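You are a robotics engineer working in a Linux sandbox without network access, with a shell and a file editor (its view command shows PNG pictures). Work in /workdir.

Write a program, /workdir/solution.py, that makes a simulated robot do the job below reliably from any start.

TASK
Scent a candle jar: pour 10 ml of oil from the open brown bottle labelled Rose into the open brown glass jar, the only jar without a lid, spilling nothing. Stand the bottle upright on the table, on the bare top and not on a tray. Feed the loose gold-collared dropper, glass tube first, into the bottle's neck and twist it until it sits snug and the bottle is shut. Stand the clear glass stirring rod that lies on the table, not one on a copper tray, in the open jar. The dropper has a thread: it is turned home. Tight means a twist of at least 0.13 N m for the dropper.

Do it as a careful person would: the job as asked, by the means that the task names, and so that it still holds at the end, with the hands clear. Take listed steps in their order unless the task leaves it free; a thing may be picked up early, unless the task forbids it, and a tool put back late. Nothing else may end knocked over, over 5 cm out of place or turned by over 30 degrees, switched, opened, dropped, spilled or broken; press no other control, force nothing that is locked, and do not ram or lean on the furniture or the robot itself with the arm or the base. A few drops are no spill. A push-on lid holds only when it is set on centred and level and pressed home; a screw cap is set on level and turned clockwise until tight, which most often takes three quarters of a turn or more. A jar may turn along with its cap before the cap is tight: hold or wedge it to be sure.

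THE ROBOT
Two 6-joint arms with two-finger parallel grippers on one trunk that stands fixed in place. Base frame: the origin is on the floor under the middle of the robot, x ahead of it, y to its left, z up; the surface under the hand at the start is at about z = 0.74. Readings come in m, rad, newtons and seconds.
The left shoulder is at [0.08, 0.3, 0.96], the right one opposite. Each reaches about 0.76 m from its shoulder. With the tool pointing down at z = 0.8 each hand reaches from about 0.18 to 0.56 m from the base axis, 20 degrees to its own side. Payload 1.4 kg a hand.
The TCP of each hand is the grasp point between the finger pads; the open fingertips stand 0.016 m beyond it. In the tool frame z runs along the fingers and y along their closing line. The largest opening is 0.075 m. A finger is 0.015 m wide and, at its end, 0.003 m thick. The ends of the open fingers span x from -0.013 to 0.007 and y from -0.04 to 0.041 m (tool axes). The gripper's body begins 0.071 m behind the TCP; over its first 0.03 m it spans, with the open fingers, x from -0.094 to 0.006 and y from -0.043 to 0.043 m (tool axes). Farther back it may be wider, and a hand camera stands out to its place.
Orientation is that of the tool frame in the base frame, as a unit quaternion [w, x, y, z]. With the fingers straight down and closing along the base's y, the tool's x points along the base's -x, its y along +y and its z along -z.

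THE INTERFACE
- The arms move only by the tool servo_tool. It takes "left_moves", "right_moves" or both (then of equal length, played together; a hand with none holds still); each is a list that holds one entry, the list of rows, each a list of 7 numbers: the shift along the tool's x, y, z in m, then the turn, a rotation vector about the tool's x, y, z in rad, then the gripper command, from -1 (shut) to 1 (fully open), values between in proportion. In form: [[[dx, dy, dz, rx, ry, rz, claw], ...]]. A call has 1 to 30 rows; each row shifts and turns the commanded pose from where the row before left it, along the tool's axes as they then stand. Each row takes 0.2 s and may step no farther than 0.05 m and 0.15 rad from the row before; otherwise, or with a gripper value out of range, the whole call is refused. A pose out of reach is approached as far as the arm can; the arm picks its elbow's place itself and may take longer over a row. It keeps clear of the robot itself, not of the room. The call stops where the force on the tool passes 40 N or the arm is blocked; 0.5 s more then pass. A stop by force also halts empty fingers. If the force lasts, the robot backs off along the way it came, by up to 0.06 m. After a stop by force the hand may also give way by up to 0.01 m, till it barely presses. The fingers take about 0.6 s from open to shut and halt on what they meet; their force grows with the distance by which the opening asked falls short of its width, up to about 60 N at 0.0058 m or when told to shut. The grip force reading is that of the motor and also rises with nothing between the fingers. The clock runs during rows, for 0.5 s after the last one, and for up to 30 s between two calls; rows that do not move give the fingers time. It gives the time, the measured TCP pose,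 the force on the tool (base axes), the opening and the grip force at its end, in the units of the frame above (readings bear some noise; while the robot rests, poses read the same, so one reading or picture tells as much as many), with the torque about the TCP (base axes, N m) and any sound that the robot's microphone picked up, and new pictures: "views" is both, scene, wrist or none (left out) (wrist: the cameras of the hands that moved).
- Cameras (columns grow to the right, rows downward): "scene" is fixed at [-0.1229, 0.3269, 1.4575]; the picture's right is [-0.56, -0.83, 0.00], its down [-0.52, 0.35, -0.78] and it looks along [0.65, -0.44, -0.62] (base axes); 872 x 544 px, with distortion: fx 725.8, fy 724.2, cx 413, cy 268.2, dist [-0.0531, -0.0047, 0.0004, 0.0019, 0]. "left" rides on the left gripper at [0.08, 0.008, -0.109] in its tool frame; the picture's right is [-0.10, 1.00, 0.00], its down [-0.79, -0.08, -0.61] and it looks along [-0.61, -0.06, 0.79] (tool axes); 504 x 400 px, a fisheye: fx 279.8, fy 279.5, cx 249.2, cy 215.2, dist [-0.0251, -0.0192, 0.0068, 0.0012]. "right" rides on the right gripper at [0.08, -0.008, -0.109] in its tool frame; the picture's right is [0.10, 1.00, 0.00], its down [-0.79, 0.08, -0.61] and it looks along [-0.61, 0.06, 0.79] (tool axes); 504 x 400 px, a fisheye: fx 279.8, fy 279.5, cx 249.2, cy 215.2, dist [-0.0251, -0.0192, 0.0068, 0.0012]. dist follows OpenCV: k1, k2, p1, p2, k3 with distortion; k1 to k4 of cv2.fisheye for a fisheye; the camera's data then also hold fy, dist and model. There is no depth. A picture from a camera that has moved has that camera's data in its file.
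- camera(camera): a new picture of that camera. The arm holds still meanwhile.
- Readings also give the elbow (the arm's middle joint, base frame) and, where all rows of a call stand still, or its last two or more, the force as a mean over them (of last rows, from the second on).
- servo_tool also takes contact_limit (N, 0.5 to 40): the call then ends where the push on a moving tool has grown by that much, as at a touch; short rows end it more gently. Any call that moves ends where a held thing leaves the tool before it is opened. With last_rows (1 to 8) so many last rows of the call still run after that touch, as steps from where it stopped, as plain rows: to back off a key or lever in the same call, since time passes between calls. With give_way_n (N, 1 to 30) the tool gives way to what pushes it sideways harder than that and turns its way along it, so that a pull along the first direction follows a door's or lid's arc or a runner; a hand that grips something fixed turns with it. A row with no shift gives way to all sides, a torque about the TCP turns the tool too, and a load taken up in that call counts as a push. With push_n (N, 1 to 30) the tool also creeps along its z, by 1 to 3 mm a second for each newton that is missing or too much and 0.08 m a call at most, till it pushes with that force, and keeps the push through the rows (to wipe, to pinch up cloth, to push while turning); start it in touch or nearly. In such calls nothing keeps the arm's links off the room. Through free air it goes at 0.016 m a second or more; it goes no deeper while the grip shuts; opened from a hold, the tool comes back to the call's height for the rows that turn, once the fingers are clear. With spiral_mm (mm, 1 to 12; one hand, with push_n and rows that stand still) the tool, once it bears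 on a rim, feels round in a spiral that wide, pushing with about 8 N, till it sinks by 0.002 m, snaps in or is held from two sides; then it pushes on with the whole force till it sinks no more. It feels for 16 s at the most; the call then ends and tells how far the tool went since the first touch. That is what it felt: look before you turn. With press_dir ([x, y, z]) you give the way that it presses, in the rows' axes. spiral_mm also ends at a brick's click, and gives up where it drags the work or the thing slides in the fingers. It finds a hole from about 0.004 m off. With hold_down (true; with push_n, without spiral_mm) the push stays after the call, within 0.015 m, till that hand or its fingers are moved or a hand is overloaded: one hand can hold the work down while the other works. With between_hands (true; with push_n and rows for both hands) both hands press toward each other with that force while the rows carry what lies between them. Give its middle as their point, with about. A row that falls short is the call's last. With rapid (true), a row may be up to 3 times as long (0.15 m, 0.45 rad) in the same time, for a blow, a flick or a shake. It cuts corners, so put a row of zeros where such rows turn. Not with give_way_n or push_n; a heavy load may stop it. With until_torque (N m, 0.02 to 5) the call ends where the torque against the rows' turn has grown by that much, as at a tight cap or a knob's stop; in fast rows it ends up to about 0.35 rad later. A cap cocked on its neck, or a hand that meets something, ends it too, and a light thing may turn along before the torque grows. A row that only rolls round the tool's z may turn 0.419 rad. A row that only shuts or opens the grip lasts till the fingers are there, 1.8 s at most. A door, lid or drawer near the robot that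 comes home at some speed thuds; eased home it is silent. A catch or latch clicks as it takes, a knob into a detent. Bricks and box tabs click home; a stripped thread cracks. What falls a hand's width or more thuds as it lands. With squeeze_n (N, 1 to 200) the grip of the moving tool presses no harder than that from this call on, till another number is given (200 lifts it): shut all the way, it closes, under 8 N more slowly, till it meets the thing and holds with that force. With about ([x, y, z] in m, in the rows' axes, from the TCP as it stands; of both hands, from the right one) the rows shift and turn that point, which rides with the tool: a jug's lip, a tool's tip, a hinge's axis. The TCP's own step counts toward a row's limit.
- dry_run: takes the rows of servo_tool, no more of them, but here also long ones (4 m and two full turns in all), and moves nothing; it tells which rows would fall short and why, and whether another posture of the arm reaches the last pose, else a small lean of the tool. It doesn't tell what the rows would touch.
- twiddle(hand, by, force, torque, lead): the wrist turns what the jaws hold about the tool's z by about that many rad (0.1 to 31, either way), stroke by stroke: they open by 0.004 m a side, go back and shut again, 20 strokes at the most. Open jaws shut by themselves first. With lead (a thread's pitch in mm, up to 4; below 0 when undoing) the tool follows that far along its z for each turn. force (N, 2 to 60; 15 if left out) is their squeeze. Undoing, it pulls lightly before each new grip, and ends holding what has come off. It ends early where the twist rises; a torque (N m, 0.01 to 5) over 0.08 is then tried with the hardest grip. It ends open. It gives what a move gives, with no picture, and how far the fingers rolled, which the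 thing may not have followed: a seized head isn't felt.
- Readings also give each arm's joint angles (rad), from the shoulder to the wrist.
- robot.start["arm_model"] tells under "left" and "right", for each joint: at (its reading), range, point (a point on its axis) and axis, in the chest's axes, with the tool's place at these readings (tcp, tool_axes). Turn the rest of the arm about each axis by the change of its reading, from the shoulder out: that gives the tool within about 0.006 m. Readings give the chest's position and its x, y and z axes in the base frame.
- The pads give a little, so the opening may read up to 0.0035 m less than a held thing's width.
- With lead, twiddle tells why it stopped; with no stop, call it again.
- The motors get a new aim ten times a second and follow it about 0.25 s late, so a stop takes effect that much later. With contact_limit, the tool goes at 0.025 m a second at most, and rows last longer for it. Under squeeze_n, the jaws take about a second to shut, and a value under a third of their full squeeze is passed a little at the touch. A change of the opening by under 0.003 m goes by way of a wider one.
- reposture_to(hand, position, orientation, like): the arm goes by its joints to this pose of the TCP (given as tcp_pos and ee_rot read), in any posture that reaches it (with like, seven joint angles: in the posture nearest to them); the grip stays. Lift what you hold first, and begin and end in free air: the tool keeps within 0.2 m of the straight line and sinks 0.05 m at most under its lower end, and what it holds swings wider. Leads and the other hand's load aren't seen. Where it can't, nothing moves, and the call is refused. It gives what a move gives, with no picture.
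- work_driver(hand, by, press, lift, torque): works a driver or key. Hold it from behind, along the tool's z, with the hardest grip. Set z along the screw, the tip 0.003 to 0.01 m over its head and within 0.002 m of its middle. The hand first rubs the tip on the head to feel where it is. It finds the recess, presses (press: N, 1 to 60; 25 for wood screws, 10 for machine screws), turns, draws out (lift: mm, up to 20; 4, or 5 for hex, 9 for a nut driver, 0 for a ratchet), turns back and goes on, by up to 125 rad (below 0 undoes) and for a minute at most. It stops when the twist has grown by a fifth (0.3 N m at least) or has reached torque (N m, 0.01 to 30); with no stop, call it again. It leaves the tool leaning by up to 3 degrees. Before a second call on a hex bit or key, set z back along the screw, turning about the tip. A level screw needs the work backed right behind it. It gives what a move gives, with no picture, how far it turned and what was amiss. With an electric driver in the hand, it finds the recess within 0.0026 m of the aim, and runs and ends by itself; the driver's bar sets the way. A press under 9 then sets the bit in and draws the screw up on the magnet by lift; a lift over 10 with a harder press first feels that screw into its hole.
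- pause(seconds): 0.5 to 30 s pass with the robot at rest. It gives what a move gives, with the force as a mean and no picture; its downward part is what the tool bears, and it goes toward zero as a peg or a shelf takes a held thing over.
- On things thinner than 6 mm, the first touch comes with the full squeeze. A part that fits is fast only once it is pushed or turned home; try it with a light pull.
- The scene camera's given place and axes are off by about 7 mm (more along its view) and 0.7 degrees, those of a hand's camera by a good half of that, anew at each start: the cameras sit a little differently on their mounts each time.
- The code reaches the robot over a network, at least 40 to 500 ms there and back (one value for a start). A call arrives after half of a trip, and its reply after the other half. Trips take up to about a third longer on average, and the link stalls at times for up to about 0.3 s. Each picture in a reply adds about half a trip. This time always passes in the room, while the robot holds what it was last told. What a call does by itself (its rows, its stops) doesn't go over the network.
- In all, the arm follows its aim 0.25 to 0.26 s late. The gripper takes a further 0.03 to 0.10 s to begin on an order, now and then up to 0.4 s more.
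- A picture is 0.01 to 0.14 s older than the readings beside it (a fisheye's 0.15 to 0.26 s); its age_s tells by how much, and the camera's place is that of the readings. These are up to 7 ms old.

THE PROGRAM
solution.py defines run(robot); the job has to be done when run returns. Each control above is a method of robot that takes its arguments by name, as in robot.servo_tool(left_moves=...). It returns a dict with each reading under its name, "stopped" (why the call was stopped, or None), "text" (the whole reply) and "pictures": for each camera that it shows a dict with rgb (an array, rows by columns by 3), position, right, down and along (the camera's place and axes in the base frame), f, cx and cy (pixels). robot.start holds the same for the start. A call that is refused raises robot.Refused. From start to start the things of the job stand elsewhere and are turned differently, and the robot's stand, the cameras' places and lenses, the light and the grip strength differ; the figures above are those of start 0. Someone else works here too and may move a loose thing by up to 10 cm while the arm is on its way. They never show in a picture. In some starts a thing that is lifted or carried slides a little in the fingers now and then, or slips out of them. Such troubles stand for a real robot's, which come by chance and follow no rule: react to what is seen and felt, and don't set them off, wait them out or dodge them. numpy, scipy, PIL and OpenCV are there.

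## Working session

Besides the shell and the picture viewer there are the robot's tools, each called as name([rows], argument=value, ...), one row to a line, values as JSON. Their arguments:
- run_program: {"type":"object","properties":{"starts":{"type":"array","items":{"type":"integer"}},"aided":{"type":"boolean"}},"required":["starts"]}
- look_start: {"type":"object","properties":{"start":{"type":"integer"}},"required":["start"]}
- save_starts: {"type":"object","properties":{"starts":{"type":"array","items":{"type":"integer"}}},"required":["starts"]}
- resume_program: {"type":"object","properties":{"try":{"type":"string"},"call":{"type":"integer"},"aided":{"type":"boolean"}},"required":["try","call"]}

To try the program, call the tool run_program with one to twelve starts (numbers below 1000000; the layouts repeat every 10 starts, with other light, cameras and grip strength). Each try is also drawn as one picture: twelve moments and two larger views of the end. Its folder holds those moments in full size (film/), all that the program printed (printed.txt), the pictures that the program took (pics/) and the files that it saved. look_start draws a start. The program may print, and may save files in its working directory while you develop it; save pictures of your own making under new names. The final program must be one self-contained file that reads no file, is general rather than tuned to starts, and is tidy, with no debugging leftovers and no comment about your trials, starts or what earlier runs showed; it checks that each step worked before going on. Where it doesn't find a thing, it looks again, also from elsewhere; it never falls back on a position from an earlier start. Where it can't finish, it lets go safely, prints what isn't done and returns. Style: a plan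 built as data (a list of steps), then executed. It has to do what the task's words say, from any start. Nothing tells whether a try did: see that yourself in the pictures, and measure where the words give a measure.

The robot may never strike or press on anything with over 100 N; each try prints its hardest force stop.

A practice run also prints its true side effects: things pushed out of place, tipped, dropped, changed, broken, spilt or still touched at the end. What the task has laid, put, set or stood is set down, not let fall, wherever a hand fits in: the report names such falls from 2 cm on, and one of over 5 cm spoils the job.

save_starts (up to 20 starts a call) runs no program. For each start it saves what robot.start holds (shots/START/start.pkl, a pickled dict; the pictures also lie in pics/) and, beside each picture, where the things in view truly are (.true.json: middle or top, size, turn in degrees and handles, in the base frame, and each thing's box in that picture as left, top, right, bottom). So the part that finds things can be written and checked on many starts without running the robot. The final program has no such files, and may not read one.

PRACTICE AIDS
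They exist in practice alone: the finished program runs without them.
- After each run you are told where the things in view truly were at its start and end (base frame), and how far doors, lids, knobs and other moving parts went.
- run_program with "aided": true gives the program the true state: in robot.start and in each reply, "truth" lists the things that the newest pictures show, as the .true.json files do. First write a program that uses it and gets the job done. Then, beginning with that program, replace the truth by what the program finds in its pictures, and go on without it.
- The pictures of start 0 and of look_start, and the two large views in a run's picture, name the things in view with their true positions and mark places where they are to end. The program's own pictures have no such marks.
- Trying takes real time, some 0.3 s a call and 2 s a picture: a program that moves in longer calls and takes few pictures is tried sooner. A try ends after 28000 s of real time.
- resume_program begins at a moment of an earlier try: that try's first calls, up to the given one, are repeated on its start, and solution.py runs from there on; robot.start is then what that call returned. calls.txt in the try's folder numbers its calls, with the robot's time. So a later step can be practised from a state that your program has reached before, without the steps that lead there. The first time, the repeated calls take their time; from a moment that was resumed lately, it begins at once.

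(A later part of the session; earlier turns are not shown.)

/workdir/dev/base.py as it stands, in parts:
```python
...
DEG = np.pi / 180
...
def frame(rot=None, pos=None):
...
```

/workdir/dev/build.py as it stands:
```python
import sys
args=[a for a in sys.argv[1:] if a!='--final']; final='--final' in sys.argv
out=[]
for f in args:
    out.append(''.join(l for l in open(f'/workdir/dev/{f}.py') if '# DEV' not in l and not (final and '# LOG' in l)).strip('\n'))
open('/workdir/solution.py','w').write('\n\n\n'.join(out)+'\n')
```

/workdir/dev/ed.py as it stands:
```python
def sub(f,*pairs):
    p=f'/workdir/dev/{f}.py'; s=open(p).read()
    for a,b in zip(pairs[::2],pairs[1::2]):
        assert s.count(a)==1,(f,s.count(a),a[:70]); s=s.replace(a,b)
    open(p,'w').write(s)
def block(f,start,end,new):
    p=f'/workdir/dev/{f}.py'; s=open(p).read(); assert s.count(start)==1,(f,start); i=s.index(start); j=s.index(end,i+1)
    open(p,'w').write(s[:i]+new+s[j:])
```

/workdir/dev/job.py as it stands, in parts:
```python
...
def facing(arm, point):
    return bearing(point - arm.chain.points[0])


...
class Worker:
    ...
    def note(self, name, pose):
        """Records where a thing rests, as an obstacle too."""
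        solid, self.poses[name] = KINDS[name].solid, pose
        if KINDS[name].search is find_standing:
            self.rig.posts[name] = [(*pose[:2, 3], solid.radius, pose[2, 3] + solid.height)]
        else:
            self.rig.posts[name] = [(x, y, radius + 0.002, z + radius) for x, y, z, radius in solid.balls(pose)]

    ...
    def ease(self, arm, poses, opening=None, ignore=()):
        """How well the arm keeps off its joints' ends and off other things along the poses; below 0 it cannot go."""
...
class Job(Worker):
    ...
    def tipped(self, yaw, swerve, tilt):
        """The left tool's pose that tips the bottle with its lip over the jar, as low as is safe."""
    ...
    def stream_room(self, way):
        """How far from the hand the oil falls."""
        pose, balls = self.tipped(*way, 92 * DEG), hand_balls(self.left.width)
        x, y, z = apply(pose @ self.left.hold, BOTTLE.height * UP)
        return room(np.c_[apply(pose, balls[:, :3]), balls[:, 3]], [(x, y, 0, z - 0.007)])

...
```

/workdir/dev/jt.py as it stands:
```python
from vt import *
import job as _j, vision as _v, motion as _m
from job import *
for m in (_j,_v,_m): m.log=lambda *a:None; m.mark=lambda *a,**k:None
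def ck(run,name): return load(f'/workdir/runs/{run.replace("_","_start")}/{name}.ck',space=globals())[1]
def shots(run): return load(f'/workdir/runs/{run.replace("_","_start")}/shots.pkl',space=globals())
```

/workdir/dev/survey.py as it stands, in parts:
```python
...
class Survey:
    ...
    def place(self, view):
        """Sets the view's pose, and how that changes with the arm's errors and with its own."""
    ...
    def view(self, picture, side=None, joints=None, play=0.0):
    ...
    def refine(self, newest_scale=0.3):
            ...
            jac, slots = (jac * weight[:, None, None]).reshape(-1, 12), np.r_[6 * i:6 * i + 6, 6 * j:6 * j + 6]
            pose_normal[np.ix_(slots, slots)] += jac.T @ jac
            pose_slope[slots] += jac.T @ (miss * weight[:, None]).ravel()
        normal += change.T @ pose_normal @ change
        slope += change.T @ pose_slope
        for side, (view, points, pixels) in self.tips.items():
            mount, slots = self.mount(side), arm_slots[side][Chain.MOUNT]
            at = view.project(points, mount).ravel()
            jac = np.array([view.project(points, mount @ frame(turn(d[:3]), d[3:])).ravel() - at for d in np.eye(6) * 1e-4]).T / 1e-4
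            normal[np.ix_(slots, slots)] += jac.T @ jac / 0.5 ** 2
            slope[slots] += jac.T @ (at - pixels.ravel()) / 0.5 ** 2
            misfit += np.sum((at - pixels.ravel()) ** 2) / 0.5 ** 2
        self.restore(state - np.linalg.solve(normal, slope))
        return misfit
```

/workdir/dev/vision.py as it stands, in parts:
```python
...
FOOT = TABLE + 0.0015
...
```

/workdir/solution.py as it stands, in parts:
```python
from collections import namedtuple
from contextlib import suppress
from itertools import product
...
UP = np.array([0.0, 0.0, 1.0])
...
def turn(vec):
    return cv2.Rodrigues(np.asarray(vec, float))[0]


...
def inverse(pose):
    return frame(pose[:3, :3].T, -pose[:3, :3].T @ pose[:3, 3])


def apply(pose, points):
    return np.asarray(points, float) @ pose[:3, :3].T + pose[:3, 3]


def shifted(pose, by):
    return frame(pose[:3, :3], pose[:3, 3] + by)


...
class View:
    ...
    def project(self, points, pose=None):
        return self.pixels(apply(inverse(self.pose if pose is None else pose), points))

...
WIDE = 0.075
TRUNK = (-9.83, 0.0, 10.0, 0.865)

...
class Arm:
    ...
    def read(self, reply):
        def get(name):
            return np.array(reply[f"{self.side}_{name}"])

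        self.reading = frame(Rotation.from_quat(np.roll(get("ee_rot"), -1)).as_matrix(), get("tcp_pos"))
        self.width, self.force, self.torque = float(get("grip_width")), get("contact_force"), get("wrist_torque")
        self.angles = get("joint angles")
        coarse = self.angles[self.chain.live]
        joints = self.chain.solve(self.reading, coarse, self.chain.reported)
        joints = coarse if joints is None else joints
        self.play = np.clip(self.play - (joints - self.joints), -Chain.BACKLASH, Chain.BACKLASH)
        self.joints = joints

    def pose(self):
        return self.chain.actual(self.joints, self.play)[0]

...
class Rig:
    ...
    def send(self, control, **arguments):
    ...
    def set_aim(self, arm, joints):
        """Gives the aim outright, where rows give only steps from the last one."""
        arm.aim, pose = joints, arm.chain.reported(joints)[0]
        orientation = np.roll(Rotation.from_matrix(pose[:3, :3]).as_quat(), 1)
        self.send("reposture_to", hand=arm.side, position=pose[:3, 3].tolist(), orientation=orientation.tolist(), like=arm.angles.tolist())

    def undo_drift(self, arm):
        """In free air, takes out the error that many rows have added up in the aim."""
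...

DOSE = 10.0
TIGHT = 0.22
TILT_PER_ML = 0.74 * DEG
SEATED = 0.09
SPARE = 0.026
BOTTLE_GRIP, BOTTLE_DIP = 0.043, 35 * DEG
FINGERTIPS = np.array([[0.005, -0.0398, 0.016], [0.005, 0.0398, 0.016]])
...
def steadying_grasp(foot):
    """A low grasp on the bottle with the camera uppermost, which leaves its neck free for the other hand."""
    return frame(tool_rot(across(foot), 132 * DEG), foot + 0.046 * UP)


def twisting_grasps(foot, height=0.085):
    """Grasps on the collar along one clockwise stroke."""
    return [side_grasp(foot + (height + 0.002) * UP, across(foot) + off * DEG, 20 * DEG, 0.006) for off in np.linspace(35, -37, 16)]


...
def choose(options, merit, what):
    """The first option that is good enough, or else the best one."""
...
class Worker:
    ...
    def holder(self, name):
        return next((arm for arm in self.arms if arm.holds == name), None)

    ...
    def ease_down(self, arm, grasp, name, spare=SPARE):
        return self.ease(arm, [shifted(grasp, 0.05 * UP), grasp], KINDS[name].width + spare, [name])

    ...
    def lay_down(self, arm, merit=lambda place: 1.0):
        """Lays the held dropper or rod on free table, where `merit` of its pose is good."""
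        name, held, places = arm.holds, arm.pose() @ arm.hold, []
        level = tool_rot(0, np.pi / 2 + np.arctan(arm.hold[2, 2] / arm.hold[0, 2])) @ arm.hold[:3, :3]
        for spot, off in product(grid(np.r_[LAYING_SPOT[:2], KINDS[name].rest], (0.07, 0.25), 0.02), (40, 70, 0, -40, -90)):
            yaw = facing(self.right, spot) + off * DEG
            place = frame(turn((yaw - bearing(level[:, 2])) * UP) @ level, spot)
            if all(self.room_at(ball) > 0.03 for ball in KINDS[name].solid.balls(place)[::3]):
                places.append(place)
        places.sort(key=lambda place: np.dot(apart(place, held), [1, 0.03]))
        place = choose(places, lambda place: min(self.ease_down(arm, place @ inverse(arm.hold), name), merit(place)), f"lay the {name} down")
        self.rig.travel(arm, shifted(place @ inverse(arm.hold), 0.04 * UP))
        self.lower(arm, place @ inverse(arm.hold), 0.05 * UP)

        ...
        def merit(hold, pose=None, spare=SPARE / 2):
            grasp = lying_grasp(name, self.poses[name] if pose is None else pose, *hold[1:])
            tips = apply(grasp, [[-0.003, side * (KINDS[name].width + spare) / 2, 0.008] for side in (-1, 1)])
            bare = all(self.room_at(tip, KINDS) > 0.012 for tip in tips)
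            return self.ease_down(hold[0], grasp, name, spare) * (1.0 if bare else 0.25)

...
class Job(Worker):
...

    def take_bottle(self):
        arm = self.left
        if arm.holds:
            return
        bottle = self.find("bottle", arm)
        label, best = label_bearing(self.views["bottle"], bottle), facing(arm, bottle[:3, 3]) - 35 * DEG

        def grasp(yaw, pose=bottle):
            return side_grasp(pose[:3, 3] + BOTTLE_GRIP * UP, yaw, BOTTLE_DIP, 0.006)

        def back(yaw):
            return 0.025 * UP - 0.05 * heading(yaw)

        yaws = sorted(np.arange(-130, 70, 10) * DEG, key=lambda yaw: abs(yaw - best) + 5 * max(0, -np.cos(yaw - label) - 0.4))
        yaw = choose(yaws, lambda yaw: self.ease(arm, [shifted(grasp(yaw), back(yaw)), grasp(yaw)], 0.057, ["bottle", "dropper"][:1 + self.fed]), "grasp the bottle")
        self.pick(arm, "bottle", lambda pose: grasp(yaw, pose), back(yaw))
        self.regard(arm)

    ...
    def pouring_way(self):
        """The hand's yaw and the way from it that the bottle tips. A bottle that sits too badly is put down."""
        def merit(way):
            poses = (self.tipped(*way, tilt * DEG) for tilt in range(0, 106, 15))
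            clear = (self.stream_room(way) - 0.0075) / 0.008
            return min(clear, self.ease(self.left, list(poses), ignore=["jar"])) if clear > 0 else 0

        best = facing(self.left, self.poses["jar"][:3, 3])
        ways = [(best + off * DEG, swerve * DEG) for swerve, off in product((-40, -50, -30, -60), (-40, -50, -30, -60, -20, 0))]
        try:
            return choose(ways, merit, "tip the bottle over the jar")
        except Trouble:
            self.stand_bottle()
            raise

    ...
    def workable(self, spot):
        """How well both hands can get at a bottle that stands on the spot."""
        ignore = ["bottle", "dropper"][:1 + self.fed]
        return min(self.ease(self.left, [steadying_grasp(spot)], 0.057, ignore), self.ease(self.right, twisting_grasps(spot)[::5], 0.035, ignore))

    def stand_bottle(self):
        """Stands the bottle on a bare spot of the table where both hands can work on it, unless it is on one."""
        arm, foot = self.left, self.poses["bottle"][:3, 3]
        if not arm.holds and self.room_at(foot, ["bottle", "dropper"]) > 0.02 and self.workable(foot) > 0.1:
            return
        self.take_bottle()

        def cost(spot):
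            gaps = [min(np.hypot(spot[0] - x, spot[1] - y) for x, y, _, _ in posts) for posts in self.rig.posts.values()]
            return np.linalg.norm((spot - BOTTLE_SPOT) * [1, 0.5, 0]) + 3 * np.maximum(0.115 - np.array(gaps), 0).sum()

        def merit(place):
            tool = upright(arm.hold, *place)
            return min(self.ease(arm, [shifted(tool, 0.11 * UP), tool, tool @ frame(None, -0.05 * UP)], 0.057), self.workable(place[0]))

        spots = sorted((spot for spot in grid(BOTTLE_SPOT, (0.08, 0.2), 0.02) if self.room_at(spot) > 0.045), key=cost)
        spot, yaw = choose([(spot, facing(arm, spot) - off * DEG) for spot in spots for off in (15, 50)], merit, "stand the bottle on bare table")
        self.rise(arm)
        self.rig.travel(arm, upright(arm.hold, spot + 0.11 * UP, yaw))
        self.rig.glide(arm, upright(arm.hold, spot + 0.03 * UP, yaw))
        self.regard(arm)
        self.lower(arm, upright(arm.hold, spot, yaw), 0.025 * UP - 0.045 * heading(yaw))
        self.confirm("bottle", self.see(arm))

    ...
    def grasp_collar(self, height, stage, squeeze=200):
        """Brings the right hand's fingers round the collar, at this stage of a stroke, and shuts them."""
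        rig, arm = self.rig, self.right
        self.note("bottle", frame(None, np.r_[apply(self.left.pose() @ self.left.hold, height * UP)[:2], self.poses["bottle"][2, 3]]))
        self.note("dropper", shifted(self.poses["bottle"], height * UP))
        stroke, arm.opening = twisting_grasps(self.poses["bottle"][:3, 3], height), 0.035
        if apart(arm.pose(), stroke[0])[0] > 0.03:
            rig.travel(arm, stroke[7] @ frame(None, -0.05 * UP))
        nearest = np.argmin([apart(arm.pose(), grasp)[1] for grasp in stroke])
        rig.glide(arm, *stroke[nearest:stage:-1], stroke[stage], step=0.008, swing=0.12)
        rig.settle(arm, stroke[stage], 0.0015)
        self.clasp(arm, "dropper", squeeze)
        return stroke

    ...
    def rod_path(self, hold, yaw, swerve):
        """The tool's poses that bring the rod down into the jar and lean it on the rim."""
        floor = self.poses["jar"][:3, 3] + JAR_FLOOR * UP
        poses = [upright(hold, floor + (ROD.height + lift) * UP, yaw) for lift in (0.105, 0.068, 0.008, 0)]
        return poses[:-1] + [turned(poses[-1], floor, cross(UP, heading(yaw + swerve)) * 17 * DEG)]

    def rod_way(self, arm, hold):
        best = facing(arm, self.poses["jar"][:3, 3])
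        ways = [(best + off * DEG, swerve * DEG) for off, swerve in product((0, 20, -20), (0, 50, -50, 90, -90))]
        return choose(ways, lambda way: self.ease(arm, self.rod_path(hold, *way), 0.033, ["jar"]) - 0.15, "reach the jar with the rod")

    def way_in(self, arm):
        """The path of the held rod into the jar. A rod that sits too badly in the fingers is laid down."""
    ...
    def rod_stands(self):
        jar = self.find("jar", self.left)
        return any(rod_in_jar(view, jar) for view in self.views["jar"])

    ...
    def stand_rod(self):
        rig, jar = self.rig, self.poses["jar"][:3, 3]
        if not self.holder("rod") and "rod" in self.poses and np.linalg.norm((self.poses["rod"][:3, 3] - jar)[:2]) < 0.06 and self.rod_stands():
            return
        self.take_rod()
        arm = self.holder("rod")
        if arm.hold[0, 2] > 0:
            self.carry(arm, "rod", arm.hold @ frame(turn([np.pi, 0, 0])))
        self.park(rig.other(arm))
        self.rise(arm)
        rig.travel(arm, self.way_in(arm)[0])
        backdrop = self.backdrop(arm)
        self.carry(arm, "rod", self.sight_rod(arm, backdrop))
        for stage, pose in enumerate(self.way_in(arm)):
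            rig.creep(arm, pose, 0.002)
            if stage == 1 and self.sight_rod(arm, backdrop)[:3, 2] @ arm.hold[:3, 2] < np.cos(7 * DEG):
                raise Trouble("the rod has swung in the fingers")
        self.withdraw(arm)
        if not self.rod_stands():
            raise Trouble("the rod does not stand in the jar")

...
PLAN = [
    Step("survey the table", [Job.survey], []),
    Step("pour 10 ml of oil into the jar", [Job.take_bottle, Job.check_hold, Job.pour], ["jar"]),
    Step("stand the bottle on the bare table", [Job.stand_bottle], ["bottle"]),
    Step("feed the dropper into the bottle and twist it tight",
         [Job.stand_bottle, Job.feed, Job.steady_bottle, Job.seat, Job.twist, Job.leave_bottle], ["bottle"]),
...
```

```bash
cd /workdir/dev; cat > a41.py <<'EOF'
from jt import *
from multiprocessing import Pool
def one(d):
    dx,dy=d; J=ck('048_39','pour'); off=np.array([dx,dy,0]); out=f'{dx} {dy}:\n'
    J.note('jar',frame(None,np.array([0.548,0.095,FOOT])+off)); J.rig.posts.pop('rod',None); J.rig.posts.pop('dropper',None)
    best=facing(J.left,J.poses['jar'][:3,3])
    for sw in (-20,-30,-40,-50,-60,-70,-80,40,60):
        out+=f'  {sw} room {1000*J.stream_room((best,sw*DEG)):.0f}:'
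        for o in (-40,-30,-20,-10,0,10,20,30):
            w=(best+o*DEG,sw*DEG); out+=' %5.2f'%J.ease(J.left,[J.tipped(*w,t*DEG) for t in range(0,106,15)],ignore=['jar'])
        out+='\n'
    return out
with Pool(2) as P:
    for o in P.imap(one,[(0.06,-0.11),(0.1,-0.11),(0.06,-0.16),(0.06,-0.05)]): print(o)
EOF
OMP_NUM_THREADS=1 timeout 570 python3 -u a41.py; grep -h "choose tip" ../runs/04[468]*/log.txt | cut -d' ' -f9- | sort | head -40 | tr '\n' ';'
```

```text
0.06 -0.11:
  -20 room 17: -1.00 -1.00 -1.00 -1.00 -1.00 -1.00 -1.00 -1.00
  -30 room 16: -1.00 -1.00 -1.00 -1.00 -1.00 -1.00 -1.00 -1.00
  -40 room 14: -1.00 -1.00 -1.00 -1.00 -1.00 -1.00 -1.00 -1.00
  -50 room 13:  0.19  0.15 -1.00 -1.00 -1.00 -1.00 -1.00 -1.00
  -60 room 11:  0.33  0.93  1.00 -1.00 -1.00 -1.00 -1.00 -1.00
  -70 room 8:  0.23  0.54  0.71  0.96  0.83 -1.00 -1.00 -1.00
  -80 room 4:  0.14  0.55  0.55  0.55  0.55  0.54 -1.00 -1.00
  40 room 15: -1.00 -1.00 -1.00 -1.00 -1.00 -1.00 -1.00 -1.00
  60 room 11: -1.00 -1.00 -1.00 -1.00 -1.00 -1.00  1.00  0.65

0.1 -0.11:
  -20 room 17: -1.00 -1.00 -1.00 -1.00 -1.00 -1.00 -1.00 -1.00
  -30 room 16: -1.00 -1.00 -1.00 -1.00 -1.00 -1.00 -1.00 -1.00
  -40 room 14: -1.00 -1.00 -1.00 -1.00 -1.00 -1.00 -1.00 -1.00
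  -50 room 13: -1.00 -1.00 -1.00 -1.00 -1.00 -1.00 -1.00 -1.00
  -60 room 11: -1.00 -1.00 -1.00 -1.00 -1.00 -1.00 -1.00 -1.00
  -70 room 8: -1.00 -1.00  0.34  0.40 -1.00 -1.00 -1.00 -1.00
  -80 room 4: -1.00 -1.00  0.30  0.55  0.54 -1.00 -1.00 -1.00
  40 room 15: -1.00 -1.00 -1.00 -1.00 -1.00 -1.00 -1.00 -1.00
  60 room 11: -1.00 -1.00 -1.00 -1.00 -1.00 -1.00 -1.00 -1.00

0.06 -0.16:
  -20 room 17: -1.00 -1.00 -1.00 -1.00 -1.00 -1.00 -1.00 -1.00
  -30 room 16: -1.00 -1.00 -1.00 -1.00 -1.00 -1.00 -1.00 -1.00
  -40 room 14: -1.00 -1.00 -1.00 -1.00 -1.00 -1.00 -1.00 -1.00
  -50 room 13: -1.00 -1.00 -1.00 -1.00 -1.00 -1.00 -1.00 -1.00
  -60 room 11: -1.00 -0.14 -0.02 -1.00 -1.00 -1.00 -1.00 -1.00
  -70 room 8: -1.00 -0.06  0.70  0.80 -1.00 -1.00 -1.00 -1.00
  -80 room 4: -1.00 -1.00  0.55  0.55  0.55  0.19 -1.00 -1.00
  40 room 15: -1.00 -1.00 -1.00 -1.00 -1.00 -1.00 -1.00 -1.00
  60 room 11: -1.00 -1.00 -1.00 -1.00 -1.00 -1.00  0.08 -0.12

0.06 -0.05:
  -20 room 17: -1.00 -1.00 -1.00 -1.00 -1.00 -1.00 -1.00 -1.00
  -30 room 16: -1.00 -1.00 -1.00 -1.00 -1.00 -1.00 -1.00 -1.00
  -40 room 14: -1.00 -1.00 -1.00 -1.00 -1.00 -1.00 -1.00 -1.00
  -50 room 13:  1.00  1.00 -1.00 -1.00 -1.00 -1.00 -1.00 -1.00
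  -60 room 11:  0.58  0.94  1.00  0.96 -1.00 -1.00 -1.00 -1.00
  -70 room 8:  0.41  0.54  0.72  0.98  0.90  0.09 -1.00 -1.00
  -80 room 4:  0.56  0.55  0.55  0.55  0.54  0.54  0.38 -1.00
  40 room 15: -1.00 -1.00 -1.00 -1.00 -1.00 -1.00 -1.00 -1.00
  60 room 11: -1.00 -1.00 -1.00 -1.00 -1.00  0.91  1.00  0.67

0.4702 (-1.292 -0.5236);0.5138 (-1.29 -0.5236);0.7741 (-1.183 -0.6981);0.7791 (-1.087 -0.6981);0.7885 (-1.528 -0.5236);0.7982 (-1.087 -0.6981);0.7999 (-1.529 -0.5236);0.8361 (-1.087 -0.6981);0.842 (-1.088 -0.6981);0.8427 (-1.104 -0.6981);0.8581 (-1.104 -0.8727);0.8605 (-0.8704 -0.6981);0.8667 (-1.108 -0.8727);0.8752 (-1.078 -0.6981);0.8883 (-0.8685 -0.6981);0.8915 (-1.087 -0.6981);0.9052 (-1.089 -0.6981);0.9263 (-1.091 -0.6981);0.9264 (-1.118 -0.6981);0.9352 (-1.108 -0.6981);0.9385 (-1.104 -0.8727);0.9445 (-0.8985 -0.6981);0.9494 (-1.106 -0.6981);0.9753 (-1.107 -0.6981);0.9884 (-0.8996 -0.6981);1 (-0.8685 -0.6981);1 (-0.8694 -0.6981);1 (-0.8708 -0.6981);1 (-0.8979 -0.6981);1 (-0.9014 -0.6981);1 (-1.086 -0.6981);1 (-1.088 -0.6981);1 (-1.09 -0.6981);1 (-1.119 -0.6981);
```

```bash
cd /workdir/dev; cat > /tmp/p.py <<'EOF'
import sys; sys.path.insert(0,'/workdir/dev')
from ed import *
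sub('base','from collections import namedtuple\n','''"""Scents a candle jar: pours the oil, shuts the bottle with its dropper and stands the stirring rod in the jar.

The arms and cameras are first calibrated on the print that lies on the table. Things are then found and measured
by their outlines, in the hand too. PLAN, at the end of the file, lists the steps.
"""
from collections import namedtuple
''')
for f in ('survey','job'):
    import re
    p=f'/workdir/dev/{f}.py'; s=open(p).read(); s=re.sub(r'\bPlan\b','TopView',s); s=re.sub(r'\bplans\b','tops',s); s=re.sub(r'\bplan\b','top',s); open(p,'w').write(s)
p='/workdir/dev/devtools.py'; s=open(p).read().replace('S.plans','S.tops'); open(p,'w').write(s)
sub('survey','''            jac = np.array([view.project(points, mount @ frame(turn(d[:3]), d[3:])).ravel() - at for d in np.eye(6) * 1e-4]).T / 1e-4
''','''            nudged = [mount @ frame(turn(nudge[:3]), nudge[3:]) for nudge in np.eye(6) * 1e-4]
            jac = np.array([view.project(points, pose).ravel() - at for pose in nudged]).T / 1e-4
''')
sub('motion','TRUNK = (-9.83, 0.0, 10.0, 0.865)','TRUNK = (-9.83, 0.0, 10.0, 0.865)  # the straight front of the robot\'s stand as a very wide post: x, y, radius, top',
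'''        self.width, self.force, self.torque = float(get("grip_width")), get("contact_force"), get("wrist_torque")
        self.angles = get("joint angles")
''','''        self.width, self.torque, self.angles = float(get("grip_width")), get("wrist_torque"), get("joint angles")
        self.force = get("contact_force")  # LOG
''','''.as_quat(), 1)
        self.send("reposture_to", hand=arm.side, position=pose[:3, 3].tolist(), orientation=orientation.tolist(), like=arm.angles.tolist())
''','''.as_quat(), 1)
        self.send("reposture_to", hand=arm.side, position=pose[:3, 3].tolist(), orientation=orientation.tolist(),
                  like=arm.angles.tolist())
''')
sub('job','''DOSE = 10.0
TIGHT = 0.22
TILT_PER_ML = 0.74 * DEG
SEATED = 0.09
SPARE = 0.026
''','''DOSE = 10.0  # ml
TIGHT = 0.22  # N m beyond the twist of the free-running thread
TILT_PER_ML = 0.74 * DEG
SEATED = 0.09  # the collar's middle is lower than this on the bottle once it is over the neck
SPARE = 0.026  # how much wider than a thing the fingers open for it
''','''        place = choose(places, lambda place: min(self.ease_down(arm, place @ inverse(arm.hold), name), merit(place)), f"lay the {name} down")
''','''        place = choose(places, lambda place: min(self.ease_down(arm, place @ inverse(arm.hold), name), merit(place)),
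                       f"lay the {name} down")
''','''        yaws = sorted(np.arange(-130''','''        def merit(yaw):
            return self.ease(arm, [shifted(grasp(yaw), back(yaw)), grasp(yaw)], 0.057, self.bottle_parts())

        yaws = sorted(np.arange(-130''',
'''choose(yaws, lambda yaw: self.ease(arm, [shifted(grasp(yaw), back(yaw)), grasp(yaw)], 0.057, ["bottle", "dropper"][:1 + self.fed]), "grasp the bottle")''','''choose(yaws, merit, "grasp the bottle")''',
'''    def take_bottle(self):
''','''    def bottle_parts(self):
        return ["bottle", "dropper"] if self.fed else ["bottle"]

    def take_bottle(self):
''','''        ignore = ["bottle", "dropper"][:1 + self.fed]
        return min(self.ease(self.left, [steadying_grasp(spot)], 0.057, ignore), self.ease(self.right, twisting_grasps(spot)[::5], 0.035, ignore))
''','''        return min(self.ease(self.left, [steadying_grasp(spot)], 0.057, self.bottle_parts()),
                   self.ease(self.right, twisting_grasps(spot)[::5], 0.035, self.bottle_parts()))
''','''            return min(self.ease(arm, [shifted(tool, 0.11 * UP), tool, tool @ frame(None, -0.05 * UP)], 0.057), self.workable(place[0]))
''','''            poses = [shifted(tool, 0.11 * UP), tool, tool @ frame(None, -0.05 * UP)]
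            return min(self.ease(arm, poses, 0.057), self.workable(place[0]))
''','''        spot, yaw = choose([(spot, facing(arm, spot) - off * DEG) for spot in spots for off in (15, 50)], merit, "stand the bottle on bare table")
''','''        places = [(spot, facing(arm, spot) - off * DEG) for spot in spots for off in (15, 50)]
        spot, yaw = choose(places, merit, "stand the bottle on bare table")
''','''        self.note("bottle", frame(None, np.r_[apply(self.left.pose() @ self.left.hold, height * UP)[:2], self.poses["bottle"][2, 3]]))
''','''        neck = apply(self.left.pose() @ self.left.hold, height * UP)
        self.note("bottle", frame(None, np.r_[neck[:2], self.poses["bottle"][2, 3]]))
''','''        return choose(ways, lambda way: self.ease(arm, self.rod_path(hold, *way), 0.033, ["jar"]) - 0.15, "reach the jar with the rod")
''','''        return choose(ways, lambda way: self.ease(arm, self.rod_path(hold, *way), 0.033, ["jar"]) - 0.15,
                      "reach the jar with the rod")
''','''        if not self.holder("rod") and "rod" in self.poses and np.linalg.norm((self.poses["rod"][:3, 3] - jar)[:2]) < 0.06 and self.rod_stands():
''','''        at_jar = "rod" in self.poses and np.linalg.norm((self.poses["rod"][:3, 3] - jar)[:2]) < 0.06
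        if at_jar and not self.holder("rod") and self.rod_stands():
''','''        ways = [(best + off * DEG, swerve * DEG) for swerve, off in product((-40, -50, -30, -60), (-40, -50, -30, -60, -20, 0))]
''','''        swerves, offs = (-40, -50, -30, -60, -67), (-40, -50, -30, -60, -20, -10, 0)
        ways = [(best + off * DEG, swerve * DEG) for swerve, off in product(swerves, offs)]
''')
EOF
python3 /tmp/p.py; sed -n '/def add/,/self.tie/p' survey.py; python3 build.py --final base survey motion vision job; python3 unused.py; cp ../solution.py final_a.py
```

```text
    def add(self, *views):
        """Ties the views to earlier ones and fits all errors anew."""
        found = []
        for view in views:
            top = TopView(view)
            shared = np.array([cv2.countNonZero(top.usable & other.usable) for other in self.tops])
            ranked = {side: [k for k in np.argsort(-shared) if self.views[k].side == side] for side in (*SIDES, None)}
            for index in [k for side, ks in ranked.items() for k in ks[:3 if side == view.side else 2]]:
                rays = top.match(self.tops[index]) if shared[index] > 1000 else None
                if rays is not None:
                    found.append((len(self.views), index, *rays))
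            self.views.append(view)
            self.tops.append(top)
        for pair in sorted(found, key=lambda pair: -len(pair[2])):
            self.tie(pair)
unused ['_', 'run']
undefined ['refusal', 'trouble']
find_dropper {'taken', 'solid'}
find_rod {'solid'}
comments ["TRUNK = (-9.83, 0.0, 10.0, 0.865)  # the straight front of the robot's stand as a very wide post: x, y, radius, top", 'DOSE = 10.0  # ml', 'TIGHT = 0.22  # N m beyond the twist of the free-running thread', "SEATED = 0.09  # the collar's middle is lower than this on the bottle once it is over the neck", 'SPARE = 0.026  # how much wider than a thing the fingers open for it']
longest [129, 129, 129, 129, 129, 130, 130, 130, 130, 131, 132, 132]
['            print(f"While trying to {step.goal}: {trouble}.")', '            print("Not done: " + "; ".join(step.goal for step in PLAN[number:]) + ".")', '    print("The job is done.")']
```

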